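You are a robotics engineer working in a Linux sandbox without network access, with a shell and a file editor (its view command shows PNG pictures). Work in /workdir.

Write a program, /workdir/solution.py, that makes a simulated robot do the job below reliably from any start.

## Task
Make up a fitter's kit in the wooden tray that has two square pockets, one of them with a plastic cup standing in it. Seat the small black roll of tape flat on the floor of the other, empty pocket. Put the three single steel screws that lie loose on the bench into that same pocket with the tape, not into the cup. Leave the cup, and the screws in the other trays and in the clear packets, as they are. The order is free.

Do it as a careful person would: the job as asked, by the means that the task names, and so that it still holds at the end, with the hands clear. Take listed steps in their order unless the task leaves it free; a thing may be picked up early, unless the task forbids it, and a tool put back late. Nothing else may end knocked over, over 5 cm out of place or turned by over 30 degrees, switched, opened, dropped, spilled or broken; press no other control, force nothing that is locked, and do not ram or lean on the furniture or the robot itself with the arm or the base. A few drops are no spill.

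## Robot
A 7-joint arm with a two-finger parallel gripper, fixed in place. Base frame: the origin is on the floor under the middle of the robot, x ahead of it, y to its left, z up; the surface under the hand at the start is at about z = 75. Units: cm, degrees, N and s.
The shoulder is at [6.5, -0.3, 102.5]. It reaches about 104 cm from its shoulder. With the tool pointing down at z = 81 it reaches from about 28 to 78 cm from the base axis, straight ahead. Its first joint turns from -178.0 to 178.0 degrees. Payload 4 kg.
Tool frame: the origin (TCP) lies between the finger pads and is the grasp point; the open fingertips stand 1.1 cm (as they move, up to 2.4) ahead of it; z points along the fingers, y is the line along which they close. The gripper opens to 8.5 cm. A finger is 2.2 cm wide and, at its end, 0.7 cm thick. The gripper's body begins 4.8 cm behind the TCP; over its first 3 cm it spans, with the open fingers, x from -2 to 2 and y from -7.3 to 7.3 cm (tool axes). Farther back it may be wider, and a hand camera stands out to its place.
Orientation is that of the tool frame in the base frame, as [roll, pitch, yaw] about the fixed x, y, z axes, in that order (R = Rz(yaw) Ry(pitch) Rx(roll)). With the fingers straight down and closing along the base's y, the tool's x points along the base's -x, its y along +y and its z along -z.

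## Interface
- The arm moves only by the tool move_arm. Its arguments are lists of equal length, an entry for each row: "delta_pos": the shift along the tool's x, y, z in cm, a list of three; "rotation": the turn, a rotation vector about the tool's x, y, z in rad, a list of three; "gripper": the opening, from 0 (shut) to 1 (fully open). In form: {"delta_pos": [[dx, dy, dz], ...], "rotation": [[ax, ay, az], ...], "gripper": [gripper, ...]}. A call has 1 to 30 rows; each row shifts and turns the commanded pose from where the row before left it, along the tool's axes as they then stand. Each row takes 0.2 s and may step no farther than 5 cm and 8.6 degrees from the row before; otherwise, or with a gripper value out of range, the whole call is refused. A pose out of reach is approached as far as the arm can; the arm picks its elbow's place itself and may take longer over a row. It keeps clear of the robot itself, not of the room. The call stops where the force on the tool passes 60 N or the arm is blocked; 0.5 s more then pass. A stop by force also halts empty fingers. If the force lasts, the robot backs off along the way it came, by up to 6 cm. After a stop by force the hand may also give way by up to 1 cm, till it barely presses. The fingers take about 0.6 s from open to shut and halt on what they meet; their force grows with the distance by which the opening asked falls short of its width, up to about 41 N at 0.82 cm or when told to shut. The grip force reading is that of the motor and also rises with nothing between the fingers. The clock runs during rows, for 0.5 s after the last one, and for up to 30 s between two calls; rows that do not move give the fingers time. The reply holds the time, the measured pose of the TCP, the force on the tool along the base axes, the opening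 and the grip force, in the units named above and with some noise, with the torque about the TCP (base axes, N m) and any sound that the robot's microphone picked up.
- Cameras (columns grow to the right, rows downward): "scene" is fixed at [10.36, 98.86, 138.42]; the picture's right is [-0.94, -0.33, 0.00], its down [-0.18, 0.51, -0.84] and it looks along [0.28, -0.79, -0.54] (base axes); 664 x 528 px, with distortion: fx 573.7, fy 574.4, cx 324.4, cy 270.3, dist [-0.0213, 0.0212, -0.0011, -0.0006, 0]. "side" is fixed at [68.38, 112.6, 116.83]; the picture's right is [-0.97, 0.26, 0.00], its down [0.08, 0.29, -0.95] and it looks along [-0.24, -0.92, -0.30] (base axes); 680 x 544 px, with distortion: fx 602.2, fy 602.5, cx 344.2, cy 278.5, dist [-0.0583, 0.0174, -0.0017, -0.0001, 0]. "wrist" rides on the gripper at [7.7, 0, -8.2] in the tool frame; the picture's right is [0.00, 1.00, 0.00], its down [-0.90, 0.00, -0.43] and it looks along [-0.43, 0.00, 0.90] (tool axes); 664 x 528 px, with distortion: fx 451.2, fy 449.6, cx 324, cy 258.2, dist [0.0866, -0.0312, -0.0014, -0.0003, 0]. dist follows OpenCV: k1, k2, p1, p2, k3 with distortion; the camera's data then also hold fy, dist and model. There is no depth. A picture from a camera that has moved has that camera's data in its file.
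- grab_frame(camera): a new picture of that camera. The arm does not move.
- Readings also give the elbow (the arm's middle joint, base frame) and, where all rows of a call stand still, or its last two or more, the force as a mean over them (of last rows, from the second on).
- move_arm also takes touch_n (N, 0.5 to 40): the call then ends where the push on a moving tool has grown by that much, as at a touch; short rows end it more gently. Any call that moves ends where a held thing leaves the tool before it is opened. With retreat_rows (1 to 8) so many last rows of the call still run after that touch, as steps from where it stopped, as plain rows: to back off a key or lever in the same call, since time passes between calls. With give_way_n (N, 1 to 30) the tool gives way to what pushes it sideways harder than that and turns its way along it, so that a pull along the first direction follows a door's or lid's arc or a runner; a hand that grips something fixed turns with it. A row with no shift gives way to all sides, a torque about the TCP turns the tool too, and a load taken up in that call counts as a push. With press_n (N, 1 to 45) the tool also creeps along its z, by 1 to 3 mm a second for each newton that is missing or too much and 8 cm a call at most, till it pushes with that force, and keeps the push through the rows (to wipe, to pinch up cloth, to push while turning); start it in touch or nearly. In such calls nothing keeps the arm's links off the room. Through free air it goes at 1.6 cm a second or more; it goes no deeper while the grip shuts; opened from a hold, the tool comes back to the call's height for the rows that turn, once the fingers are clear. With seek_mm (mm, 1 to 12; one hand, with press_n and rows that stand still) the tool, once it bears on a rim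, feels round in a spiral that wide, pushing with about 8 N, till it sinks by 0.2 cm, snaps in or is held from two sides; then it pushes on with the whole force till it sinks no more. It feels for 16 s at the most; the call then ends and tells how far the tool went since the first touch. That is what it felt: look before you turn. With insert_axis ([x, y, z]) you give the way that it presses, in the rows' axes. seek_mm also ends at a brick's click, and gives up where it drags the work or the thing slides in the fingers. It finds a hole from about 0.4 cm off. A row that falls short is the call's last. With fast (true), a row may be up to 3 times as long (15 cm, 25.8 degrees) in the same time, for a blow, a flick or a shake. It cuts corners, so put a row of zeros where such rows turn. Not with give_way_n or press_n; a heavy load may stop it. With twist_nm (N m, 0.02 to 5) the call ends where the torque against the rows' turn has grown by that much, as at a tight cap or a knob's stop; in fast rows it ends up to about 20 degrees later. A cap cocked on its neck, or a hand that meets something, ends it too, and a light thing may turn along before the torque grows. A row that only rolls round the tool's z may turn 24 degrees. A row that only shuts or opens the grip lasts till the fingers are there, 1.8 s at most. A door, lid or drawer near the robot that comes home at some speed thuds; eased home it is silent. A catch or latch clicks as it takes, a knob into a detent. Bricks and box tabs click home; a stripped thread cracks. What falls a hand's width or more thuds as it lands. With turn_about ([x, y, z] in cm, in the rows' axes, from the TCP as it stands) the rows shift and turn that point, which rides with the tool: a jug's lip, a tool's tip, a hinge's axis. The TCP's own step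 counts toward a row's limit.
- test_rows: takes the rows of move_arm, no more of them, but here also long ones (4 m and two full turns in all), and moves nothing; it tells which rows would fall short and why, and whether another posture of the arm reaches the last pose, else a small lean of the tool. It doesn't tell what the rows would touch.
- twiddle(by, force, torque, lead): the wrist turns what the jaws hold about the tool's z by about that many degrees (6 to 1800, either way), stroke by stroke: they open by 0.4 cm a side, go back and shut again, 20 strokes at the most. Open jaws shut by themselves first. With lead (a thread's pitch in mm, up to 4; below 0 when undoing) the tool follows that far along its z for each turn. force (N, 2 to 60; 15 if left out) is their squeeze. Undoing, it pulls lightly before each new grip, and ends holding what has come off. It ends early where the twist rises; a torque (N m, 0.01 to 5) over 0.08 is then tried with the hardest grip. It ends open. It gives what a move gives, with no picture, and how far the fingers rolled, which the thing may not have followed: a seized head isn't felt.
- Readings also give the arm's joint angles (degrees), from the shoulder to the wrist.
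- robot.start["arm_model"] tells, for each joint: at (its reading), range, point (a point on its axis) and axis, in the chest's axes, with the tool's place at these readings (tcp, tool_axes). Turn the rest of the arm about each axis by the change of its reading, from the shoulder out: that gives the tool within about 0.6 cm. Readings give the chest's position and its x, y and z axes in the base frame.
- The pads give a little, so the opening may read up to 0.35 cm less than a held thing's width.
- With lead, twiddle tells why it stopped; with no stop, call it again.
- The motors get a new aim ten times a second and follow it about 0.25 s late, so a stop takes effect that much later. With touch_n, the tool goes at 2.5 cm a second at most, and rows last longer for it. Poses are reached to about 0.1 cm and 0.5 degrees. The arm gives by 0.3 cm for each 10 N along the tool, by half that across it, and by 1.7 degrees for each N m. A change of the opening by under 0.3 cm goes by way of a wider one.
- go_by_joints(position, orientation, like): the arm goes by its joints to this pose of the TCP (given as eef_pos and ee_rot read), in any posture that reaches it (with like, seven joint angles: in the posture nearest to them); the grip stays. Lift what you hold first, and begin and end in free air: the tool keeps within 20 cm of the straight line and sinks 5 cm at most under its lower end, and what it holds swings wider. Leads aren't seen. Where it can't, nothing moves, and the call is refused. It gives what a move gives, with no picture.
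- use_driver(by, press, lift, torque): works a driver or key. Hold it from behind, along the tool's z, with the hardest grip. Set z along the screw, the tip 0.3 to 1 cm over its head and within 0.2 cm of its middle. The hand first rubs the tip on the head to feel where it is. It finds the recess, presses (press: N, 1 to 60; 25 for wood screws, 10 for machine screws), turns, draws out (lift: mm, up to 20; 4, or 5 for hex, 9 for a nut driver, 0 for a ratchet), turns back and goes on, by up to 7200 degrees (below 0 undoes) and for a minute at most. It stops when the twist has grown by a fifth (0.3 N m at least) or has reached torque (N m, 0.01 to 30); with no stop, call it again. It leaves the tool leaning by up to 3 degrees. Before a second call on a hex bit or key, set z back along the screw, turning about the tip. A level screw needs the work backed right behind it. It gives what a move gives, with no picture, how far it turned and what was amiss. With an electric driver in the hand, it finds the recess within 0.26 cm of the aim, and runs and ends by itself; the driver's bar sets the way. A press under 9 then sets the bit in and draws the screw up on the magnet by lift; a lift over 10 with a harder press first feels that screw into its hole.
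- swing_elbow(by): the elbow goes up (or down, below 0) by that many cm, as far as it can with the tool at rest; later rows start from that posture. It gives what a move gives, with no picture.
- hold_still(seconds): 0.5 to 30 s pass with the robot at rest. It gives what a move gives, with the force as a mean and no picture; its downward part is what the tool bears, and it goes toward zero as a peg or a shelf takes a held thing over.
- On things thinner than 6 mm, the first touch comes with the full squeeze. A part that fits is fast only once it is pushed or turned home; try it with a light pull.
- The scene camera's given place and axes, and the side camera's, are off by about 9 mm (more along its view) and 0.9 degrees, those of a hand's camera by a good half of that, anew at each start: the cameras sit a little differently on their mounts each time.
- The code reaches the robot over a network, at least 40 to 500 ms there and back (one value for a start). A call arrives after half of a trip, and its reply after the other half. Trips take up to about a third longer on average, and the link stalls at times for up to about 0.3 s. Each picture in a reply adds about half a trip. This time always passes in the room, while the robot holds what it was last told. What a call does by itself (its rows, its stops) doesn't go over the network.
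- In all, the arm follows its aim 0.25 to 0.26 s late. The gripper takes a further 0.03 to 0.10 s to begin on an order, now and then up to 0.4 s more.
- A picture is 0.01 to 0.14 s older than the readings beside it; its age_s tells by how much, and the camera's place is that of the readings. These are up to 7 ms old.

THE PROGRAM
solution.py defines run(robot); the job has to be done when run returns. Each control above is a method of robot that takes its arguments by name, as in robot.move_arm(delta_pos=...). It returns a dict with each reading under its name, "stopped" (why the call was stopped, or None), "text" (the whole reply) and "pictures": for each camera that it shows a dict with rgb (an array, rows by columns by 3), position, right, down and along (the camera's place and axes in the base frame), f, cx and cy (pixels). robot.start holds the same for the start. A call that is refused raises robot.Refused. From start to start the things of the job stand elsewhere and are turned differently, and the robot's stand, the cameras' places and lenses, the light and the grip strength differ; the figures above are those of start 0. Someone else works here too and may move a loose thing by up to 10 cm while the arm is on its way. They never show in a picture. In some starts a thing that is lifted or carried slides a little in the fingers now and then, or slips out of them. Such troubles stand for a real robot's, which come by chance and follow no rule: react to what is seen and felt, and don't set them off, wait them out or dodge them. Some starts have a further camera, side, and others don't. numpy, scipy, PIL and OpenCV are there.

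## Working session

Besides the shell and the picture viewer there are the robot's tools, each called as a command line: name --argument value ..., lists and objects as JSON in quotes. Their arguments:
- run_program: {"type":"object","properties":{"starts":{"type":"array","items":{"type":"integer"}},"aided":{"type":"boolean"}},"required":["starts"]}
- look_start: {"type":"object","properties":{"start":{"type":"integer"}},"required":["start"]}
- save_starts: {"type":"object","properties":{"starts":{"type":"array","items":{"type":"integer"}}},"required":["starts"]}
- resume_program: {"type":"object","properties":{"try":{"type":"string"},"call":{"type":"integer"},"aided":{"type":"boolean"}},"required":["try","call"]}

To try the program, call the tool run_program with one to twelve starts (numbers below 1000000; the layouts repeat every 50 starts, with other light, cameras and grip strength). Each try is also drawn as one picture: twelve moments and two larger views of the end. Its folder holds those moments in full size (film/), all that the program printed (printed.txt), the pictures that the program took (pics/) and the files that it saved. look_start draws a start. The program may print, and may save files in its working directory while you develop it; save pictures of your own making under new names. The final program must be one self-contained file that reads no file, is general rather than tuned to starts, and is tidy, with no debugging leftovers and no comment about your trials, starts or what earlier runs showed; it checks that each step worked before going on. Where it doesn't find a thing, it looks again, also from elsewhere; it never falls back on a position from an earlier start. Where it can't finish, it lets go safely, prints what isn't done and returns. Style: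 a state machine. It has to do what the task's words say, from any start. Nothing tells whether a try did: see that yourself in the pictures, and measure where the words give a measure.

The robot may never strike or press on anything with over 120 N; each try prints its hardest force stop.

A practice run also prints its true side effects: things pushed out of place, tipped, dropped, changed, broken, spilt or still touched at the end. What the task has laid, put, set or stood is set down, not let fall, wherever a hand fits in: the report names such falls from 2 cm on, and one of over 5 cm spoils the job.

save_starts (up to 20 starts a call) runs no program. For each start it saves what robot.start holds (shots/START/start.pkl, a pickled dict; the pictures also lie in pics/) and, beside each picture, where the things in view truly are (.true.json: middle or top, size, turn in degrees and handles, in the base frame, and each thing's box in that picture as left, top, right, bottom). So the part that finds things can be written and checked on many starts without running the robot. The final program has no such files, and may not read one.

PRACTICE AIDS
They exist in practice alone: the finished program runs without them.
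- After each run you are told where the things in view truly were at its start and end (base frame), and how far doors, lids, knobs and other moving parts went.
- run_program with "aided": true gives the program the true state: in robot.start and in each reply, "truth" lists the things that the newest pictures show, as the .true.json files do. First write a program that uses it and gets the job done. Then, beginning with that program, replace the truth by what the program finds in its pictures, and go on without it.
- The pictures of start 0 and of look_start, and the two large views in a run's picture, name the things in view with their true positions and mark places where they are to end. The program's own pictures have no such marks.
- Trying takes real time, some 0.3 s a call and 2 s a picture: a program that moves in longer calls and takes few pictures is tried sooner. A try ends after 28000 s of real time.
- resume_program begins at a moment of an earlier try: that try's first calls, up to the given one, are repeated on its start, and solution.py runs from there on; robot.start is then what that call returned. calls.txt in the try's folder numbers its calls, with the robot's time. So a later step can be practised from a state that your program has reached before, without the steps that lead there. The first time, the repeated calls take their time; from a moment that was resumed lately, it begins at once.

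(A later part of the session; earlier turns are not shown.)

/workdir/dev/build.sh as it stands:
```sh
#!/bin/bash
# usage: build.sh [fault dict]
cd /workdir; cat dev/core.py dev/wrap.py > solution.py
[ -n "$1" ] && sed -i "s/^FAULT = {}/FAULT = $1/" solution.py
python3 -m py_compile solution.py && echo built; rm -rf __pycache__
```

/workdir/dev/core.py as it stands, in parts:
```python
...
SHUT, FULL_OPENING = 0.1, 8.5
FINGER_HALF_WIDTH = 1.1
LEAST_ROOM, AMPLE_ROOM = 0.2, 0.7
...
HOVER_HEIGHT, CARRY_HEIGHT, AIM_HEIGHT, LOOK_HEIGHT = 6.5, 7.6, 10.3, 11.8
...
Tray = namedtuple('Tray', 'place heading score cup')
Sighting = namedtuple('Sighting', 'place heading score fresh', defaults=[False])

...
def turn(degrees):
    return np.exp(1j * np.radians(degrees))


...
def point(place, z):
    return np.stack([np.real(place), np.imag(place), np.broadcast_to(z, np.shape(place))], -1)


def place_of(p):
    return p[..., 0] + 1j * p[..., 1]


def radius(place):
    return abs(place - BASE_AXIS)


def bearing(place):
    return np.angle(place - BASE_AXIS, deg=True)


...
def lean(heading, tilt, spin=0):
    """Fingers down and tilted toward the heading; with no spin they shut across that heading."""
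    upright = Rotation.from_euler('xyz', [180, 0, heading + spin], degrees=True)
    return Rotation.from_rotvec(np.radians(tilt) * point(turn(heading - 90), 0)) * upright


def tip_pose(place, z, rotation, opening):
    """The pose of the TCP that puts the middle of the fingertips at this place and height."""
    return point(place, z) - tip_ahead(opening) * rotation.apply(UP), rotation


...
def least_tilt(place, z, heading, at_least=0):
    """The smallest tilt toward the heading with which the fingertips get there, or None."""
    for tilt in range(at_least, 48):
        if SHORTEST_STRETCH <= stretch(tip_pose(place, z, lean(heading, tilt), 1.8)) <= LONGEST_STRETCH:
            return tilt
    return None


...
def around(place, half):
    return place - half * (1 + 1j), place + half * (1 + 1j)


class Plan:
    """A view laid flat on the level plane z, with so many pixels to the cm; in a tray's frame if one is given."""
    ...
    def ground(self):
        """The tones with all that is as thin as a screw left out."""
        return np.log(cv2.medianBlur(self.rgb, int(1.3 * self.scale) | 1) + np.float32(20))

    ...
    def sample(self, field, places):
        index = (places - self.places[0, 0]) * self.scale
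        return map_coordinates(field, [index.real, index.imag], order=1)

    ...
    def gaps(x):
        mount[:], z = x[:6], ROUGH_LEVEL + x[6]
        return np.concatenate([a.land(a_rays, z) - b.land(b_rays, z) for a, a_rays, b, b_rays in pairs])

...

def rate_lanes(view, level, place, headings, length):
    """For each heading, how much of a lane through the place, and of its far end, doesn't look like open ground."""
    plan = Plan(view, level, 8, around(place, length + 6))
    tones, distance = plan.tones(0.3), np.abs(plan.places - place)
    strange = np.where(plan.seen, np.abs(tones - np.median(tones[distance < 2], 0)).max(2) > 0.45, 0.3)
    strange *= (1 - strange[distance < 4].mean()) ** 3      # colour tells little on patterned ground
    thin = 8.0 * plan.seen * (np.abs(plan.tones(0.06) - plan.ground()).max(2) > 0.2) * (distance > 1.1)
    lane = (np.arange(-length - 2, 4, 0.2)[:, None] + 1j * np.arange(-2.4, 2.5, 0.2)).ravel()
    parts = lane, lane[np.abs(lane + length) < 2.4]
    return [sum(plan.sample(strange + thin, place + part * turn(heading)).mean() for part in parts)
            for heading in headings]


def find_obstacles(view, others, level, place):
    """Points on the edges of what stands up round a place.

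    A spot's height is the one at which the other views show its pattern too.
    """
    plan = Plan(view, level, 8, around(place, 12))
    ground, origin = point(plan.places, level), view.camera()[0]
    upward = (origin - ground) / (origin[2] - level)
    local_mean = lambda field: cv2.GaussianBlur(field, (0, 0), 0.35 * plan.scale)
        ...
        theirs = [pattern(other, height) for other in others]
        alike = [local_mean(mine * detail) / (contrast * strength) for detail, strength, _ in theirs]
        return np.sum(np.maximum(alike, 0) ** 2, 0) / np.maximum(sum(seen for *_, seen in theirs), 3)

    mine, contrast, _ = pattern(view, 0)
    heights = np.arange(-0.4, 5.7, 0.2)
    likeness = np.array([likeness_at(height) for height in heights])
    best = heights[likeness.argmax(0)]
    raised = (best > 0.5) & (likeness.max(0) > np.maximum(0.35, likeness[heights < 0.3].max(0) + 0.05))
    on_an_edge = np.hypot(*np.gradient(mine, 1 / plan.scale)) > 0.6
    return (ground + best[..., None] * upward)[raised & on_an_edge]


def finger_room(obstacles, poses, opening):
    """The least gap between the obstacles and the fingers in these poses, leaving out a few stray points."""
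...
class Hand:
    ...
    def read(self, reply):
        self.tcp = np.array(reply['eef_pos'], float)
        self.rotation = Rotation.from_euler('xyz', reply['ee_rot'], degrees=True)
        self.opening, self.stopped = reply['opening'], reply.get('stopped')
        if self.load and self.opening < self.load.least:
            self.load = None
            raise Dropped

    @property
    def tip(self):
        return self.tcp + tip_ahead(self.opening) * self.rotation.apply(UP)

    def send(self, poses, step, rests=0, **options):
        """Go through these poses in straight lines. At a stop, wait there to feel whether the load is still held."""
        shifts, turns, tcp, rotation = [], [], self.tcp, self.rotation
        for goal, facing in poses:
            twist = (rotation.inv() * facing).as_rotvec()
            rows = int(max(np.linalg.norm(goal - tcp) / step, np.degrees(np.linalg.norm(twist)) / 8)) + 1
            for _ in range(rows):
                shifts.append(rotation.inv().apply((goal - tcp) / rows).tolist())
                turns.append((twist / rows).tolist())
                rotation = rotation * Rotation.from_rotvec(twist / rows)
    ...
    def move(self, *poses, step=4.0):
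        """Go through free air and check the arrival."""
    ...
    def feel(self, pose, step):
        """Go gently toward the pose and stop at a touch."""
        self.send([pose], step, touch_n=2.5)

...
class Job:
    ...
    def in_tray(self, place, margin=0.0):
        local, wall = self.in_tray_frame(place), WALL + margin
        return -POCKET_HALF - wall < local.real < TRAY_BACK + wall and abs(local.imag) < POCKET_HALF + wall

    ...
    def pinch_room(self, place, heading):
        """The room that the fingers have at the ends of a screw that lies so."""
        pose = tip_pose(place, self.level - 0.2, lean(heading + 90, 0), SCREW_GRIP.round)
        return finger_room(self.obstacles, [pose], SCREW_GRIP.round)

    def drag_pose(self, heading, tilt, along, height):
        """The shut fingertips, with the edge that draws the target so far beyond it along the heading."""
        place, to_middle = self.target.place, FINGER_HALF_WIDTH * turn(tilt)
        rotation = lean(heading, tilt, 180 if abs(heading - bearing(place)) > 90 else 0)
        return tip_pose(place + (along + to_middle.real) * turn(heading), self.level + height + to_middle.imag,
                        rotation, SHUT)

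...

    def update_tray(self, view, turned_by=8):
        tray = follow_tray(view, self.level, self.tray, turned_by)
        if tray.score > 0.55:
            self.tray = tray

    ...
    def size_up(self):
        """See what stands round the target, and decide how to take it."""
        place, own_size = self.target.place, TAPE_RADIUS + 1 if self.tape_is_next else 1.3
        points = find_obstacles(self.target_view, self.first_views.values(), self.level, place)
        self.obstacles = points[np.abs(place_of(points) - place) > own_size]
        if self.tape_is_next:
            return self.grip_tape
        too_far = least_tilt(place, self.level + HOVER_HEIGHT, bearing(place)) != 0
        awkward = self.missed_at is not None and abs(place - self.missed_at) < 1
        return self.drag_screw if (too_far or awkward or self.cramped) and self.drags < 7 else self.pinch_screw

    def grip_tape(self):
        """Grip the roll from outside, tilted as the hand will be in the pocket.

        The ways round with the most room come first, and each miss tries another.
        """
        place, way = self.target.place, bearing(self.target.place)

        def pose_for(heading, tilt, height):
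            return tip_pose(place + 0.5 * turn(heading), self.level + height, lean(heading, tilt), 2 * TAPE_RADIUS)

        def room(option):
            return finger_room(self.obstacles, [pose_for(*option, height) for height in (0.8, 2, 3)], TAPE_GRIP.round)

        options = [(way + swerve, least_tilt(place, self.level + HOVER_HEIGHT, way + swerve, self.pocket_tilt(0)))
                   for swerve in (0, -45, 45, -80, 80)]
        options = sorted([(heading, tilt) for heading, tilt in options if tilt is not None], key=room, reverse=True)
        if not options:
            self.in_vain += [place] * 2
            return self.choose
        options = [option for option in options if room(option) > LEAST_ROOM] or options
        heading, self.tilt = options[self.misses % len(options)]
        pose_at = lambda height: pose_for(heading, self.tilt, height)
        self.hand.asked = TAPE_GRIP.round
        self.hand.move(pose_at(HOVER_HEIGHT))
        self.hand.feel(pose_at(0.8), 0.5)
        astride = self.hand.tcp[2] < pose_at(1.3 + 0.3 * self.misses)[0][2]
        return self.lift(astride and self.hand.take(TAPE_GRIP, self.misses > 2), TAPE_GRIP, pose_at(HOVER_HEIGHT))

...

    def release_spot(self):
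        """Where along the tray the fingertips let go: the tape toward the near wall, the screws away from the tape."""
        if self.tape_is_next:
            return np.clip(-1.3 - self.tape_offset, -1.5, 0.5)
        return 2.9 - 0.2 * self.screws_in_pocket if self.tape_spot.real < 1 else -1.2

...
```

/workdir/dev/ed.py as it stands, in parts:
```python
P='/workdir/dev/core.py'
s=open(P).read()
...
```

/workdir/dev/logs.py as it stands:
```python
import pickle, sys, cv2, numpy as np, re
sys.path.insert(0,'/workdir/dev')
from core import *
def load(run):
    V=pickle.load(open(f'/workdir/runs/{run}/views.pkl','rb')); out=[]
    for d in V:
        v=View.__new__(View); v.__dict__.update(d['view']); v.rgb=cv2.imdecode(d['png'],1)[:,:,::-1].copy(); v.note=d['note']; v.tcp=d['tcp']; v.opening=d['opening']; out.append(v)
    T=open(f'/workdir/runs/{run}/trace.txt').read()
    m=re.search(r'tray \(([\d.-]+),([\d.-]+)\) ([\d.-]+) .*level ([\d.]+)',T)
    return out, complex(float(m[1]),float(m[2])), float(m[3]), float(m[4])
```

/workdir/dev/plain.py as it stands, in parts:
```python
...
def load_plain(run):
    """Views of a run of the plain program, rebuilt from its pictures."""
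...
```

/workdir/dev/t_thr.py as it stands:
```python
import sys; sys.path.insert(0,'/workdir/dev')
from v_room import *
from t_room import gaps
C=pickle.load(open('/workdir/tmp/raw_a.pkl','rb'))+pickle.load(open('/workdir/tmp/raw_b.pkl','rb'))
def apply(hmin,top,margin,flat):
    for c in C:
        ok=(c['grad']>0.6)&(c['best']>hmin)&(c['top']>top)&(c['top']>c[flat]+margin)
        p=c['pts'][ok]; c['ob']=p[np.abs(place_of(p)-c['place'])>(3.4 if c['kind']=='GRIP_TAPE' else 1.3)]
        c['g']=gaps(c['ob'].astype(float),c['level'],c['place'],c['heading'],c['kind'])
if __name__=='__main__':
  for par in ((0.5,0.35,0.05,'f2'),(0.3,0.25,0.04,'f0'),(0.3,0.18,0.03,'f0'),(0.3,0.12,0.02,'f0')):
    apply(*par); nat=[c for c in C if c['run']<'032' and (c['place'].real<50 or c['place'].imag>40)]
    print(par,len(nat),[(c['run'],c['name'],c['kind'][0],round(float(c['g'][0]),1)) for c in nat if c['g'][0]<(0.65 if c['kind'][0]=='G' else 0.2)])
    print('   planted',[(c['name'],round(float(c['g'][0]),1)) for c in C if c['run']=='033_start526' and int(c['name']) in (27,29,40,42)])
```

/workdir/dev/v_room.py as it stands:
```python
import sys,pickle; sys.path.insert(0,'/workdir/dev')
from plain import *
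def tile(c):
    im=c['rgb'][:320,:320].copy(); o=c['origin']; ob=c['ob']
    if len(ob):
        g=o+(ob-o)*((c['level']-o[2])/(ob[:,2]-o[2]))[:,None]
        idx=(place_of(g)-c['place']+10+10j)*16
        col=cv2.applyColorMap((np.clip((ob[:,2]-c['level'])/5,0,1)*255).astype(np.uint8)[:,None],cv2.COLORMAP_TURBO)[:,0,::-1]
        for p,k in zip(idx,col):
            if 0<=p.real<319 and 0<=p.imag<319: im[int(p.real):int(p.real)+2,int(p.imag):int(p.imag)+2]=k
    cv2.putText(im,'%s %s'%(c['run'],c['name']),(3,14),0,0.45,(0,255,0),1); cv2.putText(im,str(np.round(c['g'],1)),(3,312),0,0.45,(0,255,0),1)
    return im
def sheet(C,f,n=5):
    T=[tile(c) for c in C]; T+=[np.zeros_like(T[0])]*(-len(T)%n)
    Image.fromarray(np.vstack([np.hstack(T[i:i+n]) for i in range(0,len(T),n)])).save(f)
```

View /tmp/room.png

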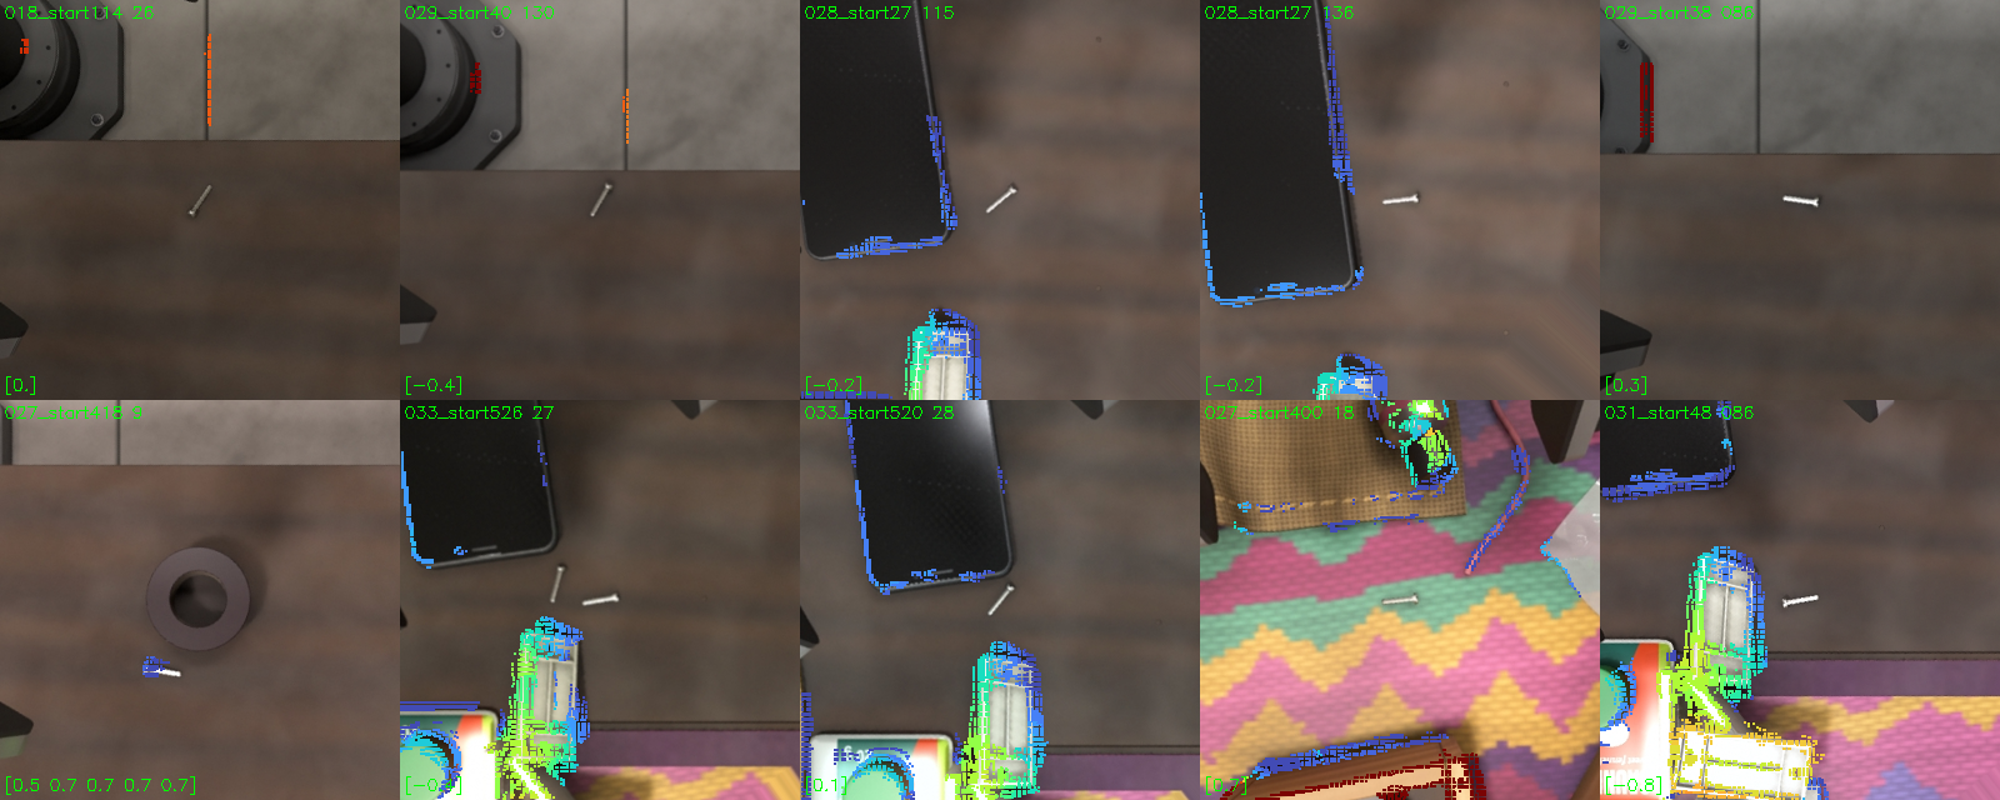

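```bash
cd /workdir; python3 - <<'E'
s=open('dev/core.py').read()
def rep(a,b):
    global s
    assert s.count(a)==1,(s.count(a),a)
    s=s.replace(a,b)
rep("""    raised = (best > 0.5) & (likeness.max(0) > np.maximum(0.35, likeness[heights < 0.3].max(0) + 0.05))
""","""    raised = (best > 0.3) & (likeness.max(0) > np.maximum(0.14 + 0.06 * best, likeness[heights < 0.1].max(0) + 0.03))
""")
a=s.index("def rate_lanes("); b=s.index("def find_obstacles(")
s=s[:a]+'''def rate_lanes(view, level, place, lanes):
    """For each lane through the place, how much of it, and of its far end, doesn't look like open ground."""
    plan = Plan(view, level, 8, around(place, max(lane.length for lane in lanes) + 6))
    tones, distance = plan.tones(0.3), np.abs(plan.places - place)
    strange = np.where(plan.seen, np.abs(tones - np.median(tones[distance < 2], 0)).max(2) > 0.45, 0.3)
    strange *= (1 - strange[distance < 4].mean()) ** 3      # colour tells little on patterned ground
    thin = 8.0 * plan.seen * (np.abs(plan.tones(0.06) - plan.ground()).max(2) > 0.2) * (distance > 1.1)

    def rate(lane):
        spots = (np.arange(-lane.length - 2, 4, 0.2)[:, None] + 1j * np.arange(-2.4, 2.5, 0.2)).ravel()
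        marks = plan.sample(strange + thin, place + spots * turn(lane.heading))
        return marks.mean() + marks[np.abs(spots + lane.length) < 2.4].mean()

    return np.array([rate(lane) for lane in lanes])


'''+s[b:]
rep("Sighting = namedtuple(","Lane = namedtuple('Lane', 'heading length tilt')      # a screw is drawn against the heading\nSighting = namedtuple(")
a=s.index("    def drag_pose("); b=s.index("    def update_tray(")
s=s[:a]+'''    def drag_pose(self, lane, along, height):
        """The shut fingertips, with the edge that draws the target so far beyond it."""
        place, to_middle = self.target.place, FINGER_HALF_WIDTH * turn(lane.tilt)
        rotation = lean(lane.heading, lane.tilt, 180 if abs(lane.heading - bearing(place)) > 90 else 0)
        return tip_pose(place + (along + to_middle.real) * turn(lane.heading), self.level + height + to_middle.imag,
                        rotation, SHUT)

    def list_lanes(self):
        """The lanes that the hand reaches, that keep off the tray, and that bring a far screw nearer."""
        place, lanes = self.target.place, []
        for heading in bearing(place) + np.arange(-180, 180, 15):
            tilt = least_tilt(place + 3 * turn(heading), self.level + HOVER_HEIGHT, heading)
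            for length in np.unique(np.clip(radius(place) - 68.5, [2.5, 4, 5.5], 8)):
                start, end = place + 3 * turn(heading), place - length * turn(heading)
                if (tilt is not None and radius(end) < max(68, radius(place) - 0.65 * length)
                        and not self.in_tray(start, 2) and not self.in_tray(end, 2)):
                    lanes.append(Lane(heading, length, tilt))
        return lanes

    def lane_cost(self, lane):
        """Grows with the room that the fingers lack on the way and for a pinch at the end, and with distance."""
        stages = [(2.4, 2)] + [(along, -0.2) for along in np.linspace(2.4, 0.6 - lane.length, 6)]
        end = self.target.place - (lane.length - 0.3) * turn(lane.heading)
        on_the_way = finger_room(self.obstacles, [self.drag_pose(lane, *stage) for stage in stages], SHUT)
        at_the_end = np.mean([self.pinch_room(end, lane.heading + lie) for lie in (45, 90, 135)])
        lack = 2 * (AMPLE_ROOM - on_the_way) ** 2 + (AMPLE_ROOM - at_the_end)
        return lack + (lane.length + max(radius(end) - 66, 0)) / 30

'''+s[b:]
a=s.index("        place, way = self.target.place, bearing(self.target.place)\n        length ="); b=s.index("    def release_spot(")
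s=s[:a]+'''        hand, place, lanes = self.hand, self.target.place, self.list_lanes()
        self.drags, self.missed_at = self.drags + 1, None
        if not lanes:
            return self.pinch_screw
        costs = rate_lanes(self.target_view, self.level, place, lanes) + [self.lane_cost(lane) for lane in lanes]
        lane = lanes[np.argmin(costs)]
        pose_at = lambda height: self.drag_pose(lane, 1.8, height)
        ahead, rotation, hand.asked = turn(lane.heading), pose_at(0)[1], SHUT
        hand.move(pose_at(HOVER_HEIGHT))
        hand.feel(pose_at(0.8), 0.5)
        if not hand.stopped:
            hand.feel(pose_at(-0.8), 0.2)
        if hand.tcp[2] < pose_at(0.5)[0][2]:
            hand.send([(hand.tcp - point((lane.length + 1.2) * ahead, 0), rotation)], 0.6, press_n=2)
            self.target = self.target._replace(place=place - lane.length * ahead, fresh=False)
        else:
            self.drags += 3
        hand.move((hand.tcp + point(0.6 * ahead, 2), rotation), step=1.5)
        return self.inspect

'''+s[b:]
rep('''    @property
    def cramped(self):
        """Whether a finger would touch something else if the target screw were pinched where it lies."""
        return self.pinch_room(self.target.place, self.target.heading) < LEAST_ROOM

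''','')
rep("""        return self.drag_screw if (too_far or awkward or self.cramped) and""","""        cramped = self.pinch_room(place, self.target.heading) < LEAST_ROOM
        return self.drag_screw if (too_far or awkward or cramped) and""")
open('dev/core.py','w').write(s)
E
awk 'length>120' dev/core.py
cat > dev/t_lanes.py <<'E'
import sys,re; sys.path.insert(0,'/workdir/dev')
from t_thr import *
import logs, time
for c in C:
    ok=(c['grad']>0.6)&(c['best']>0.3)&(c['top']>0.14+0.06*c['best'])&(c['top']>c['f0']+0.03)
    p=c['pts'][ok]; c['ob']=p[np.abs(place_of(p)-c['place'])>(3.4 if c['kind']=='GRIP_TAPE' else 1.3)].astype(float)
    c['g']=gaps(c['ob'],c['level'],c['place'],c['heading'],c['kind'])
nat=[c for c in C if c['run']<'032' and (c['place'].real<50 or c['place'].imag>40)]
print([(c['run'],c['name'],c['kind'][0],round(float(c['g'][0]),1)) for c in nat if c['g'][0]<(0.69 if c['kind'][0]=='G' else 0.3)])
want=[('028_start27','115'),('031_start48','086')]+[('032_start198',str(n)) for n in range(22,26)]+[('033_start520',n) for n in ('21','28','30')]+[('033_start526',n) for n in ('26','27')]+[('033_start534','28')]
far=[c for c in C if c['kind']=='DRAG_SCREW' and c['place'].imag>50][::6][:8]
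T=[]
for c in [c for w in want for c in C if (c['run'],c['name'])==w]+far:
    if c['run'][:3] in ('028','029','031'): v=[x for x in load_plain(c['run'])[0] if x.name==c['name']][0]
    else: v=logs.load(c['run'])[0][int(c['name'])]
    J=Job.__new__(Job); J.level=c['level']; J.obstacles=c['ob']; J.target=Sighting(c['place'],c['heading'],1); J.tray=Tray(81.5+12.7j,11,1,1)
    t=time.process_time(); L=J.list_lanes(); r=rate_lanes(v,J.level,c['place'],L); k=np.array([J.lane_cost(l) for l in L]); i=np.argmin(r+k); l=L[i]; t=time.process_time()-t
    c['g']=[c['g'][0],r[i],k[i],t]; im=tile(c); px=lambda q:(int(q.imag*16+160),int(q.real*16+160))
    cv2.arrowedLine(im,px(2.9*turn(l.heading)),px(-l.length*turn(l.heading)),(255,255,255),1); T.append(im)
T+=[np.zeros_like(T[0])]*(-len(T)%6)
Image.fromarray(np.vstack([np.hstack(T[i:i+6]) for i in range(0,len(T),6)])).save('/tmp/room.png')
E
python3 dev/t_lanes.py
```

```text
[('017_start54', '16', 'P', 0.3), ('031_start48', '086', 'P', -0.8), ('031_start48', '098', 'P', -1.0), ('031_start48', '108', 'P', 0.3), ('025_start369', '76', 'P', -0.4), ('025_start369', '82', 'P', -0.9), ('027_start418', '9', 'G', 0.5), ('028_start27', '115', 'P', -0.2), ('028_start27', '136', 'P', -0.2)]
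```

View /tmp/room.png

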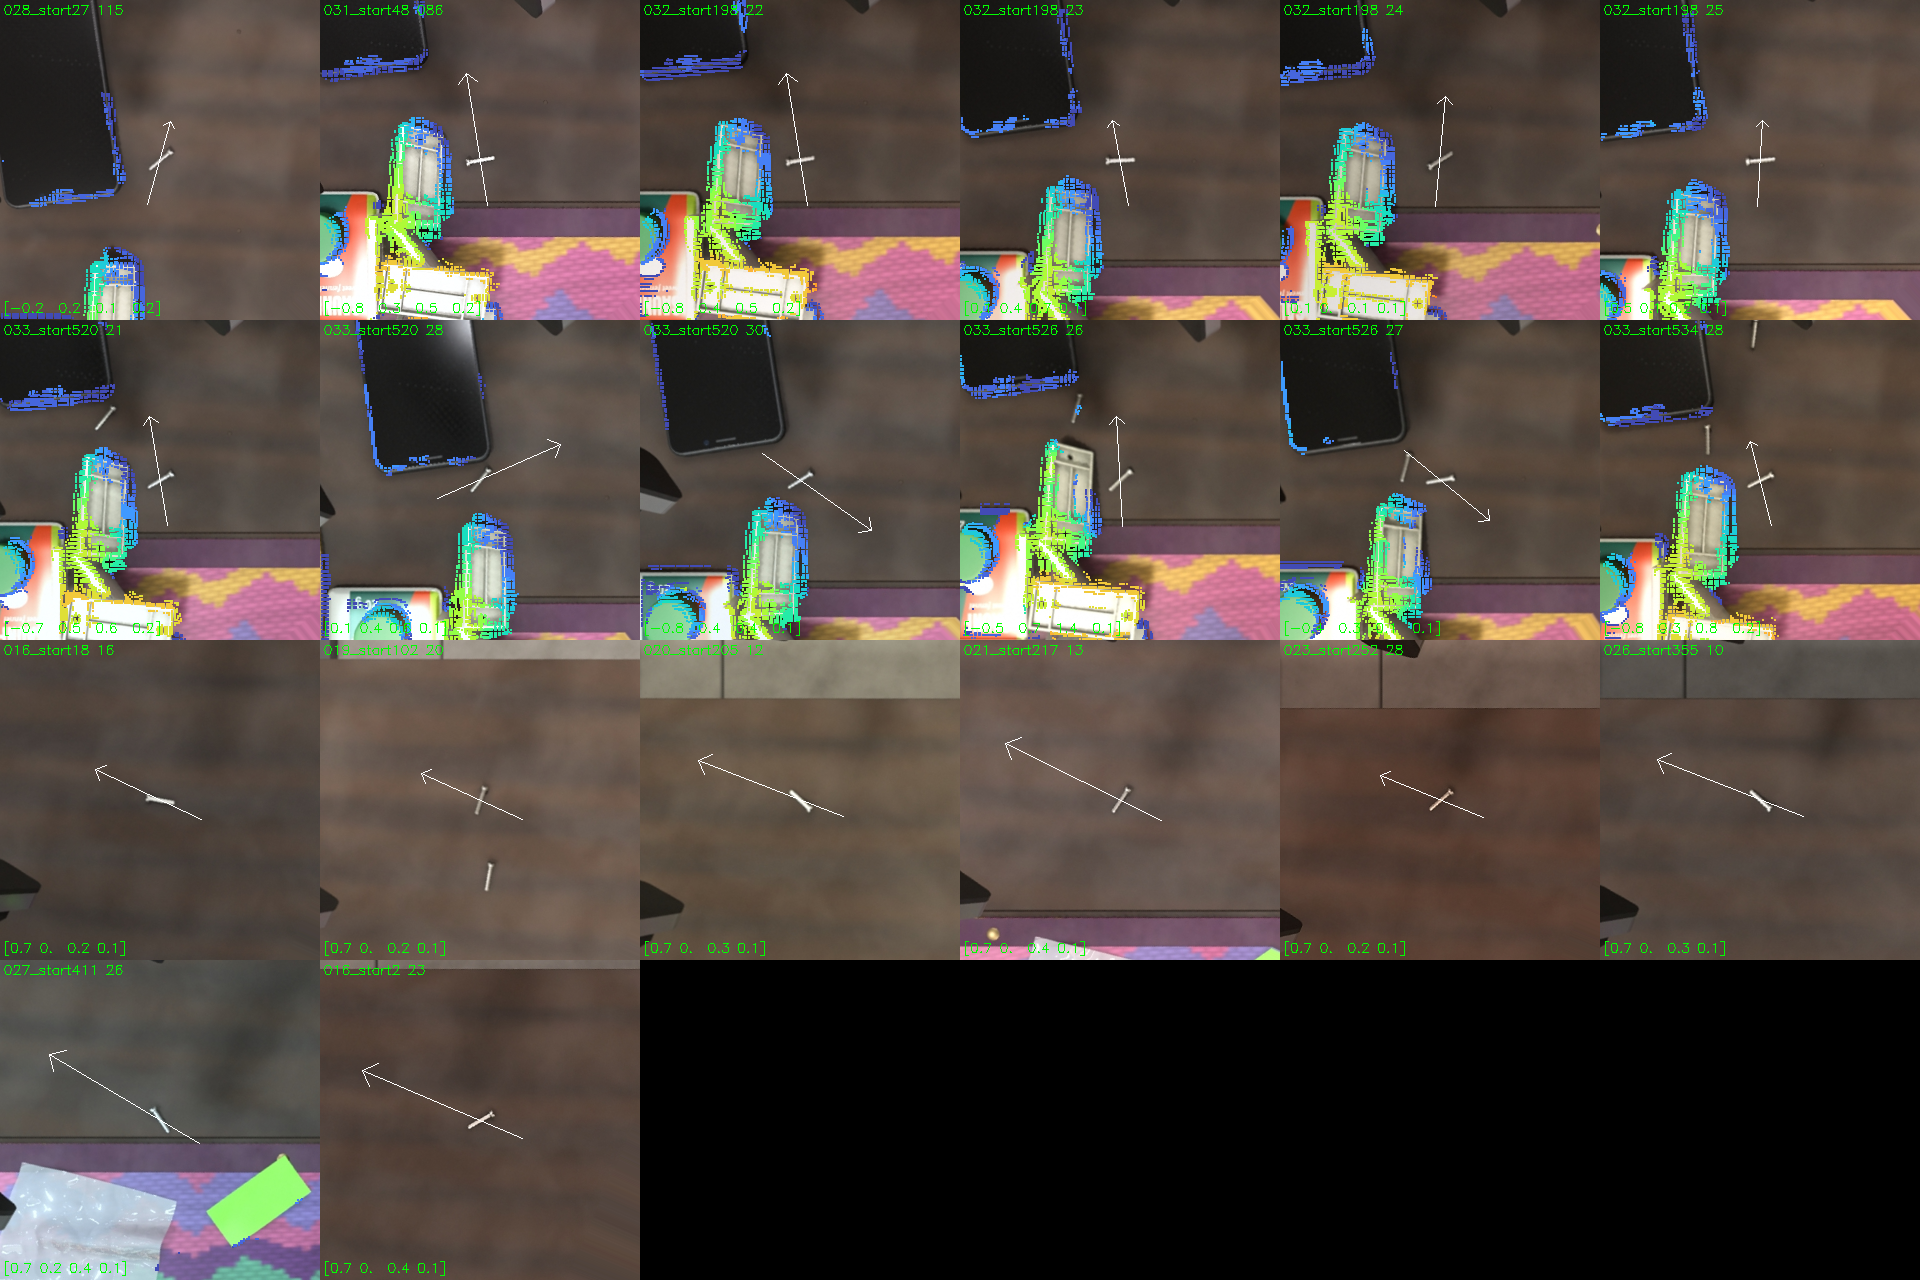

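```bash
cd /workdir; bash dev/build.sh "dict(plant=3)"
```

```text
built
```

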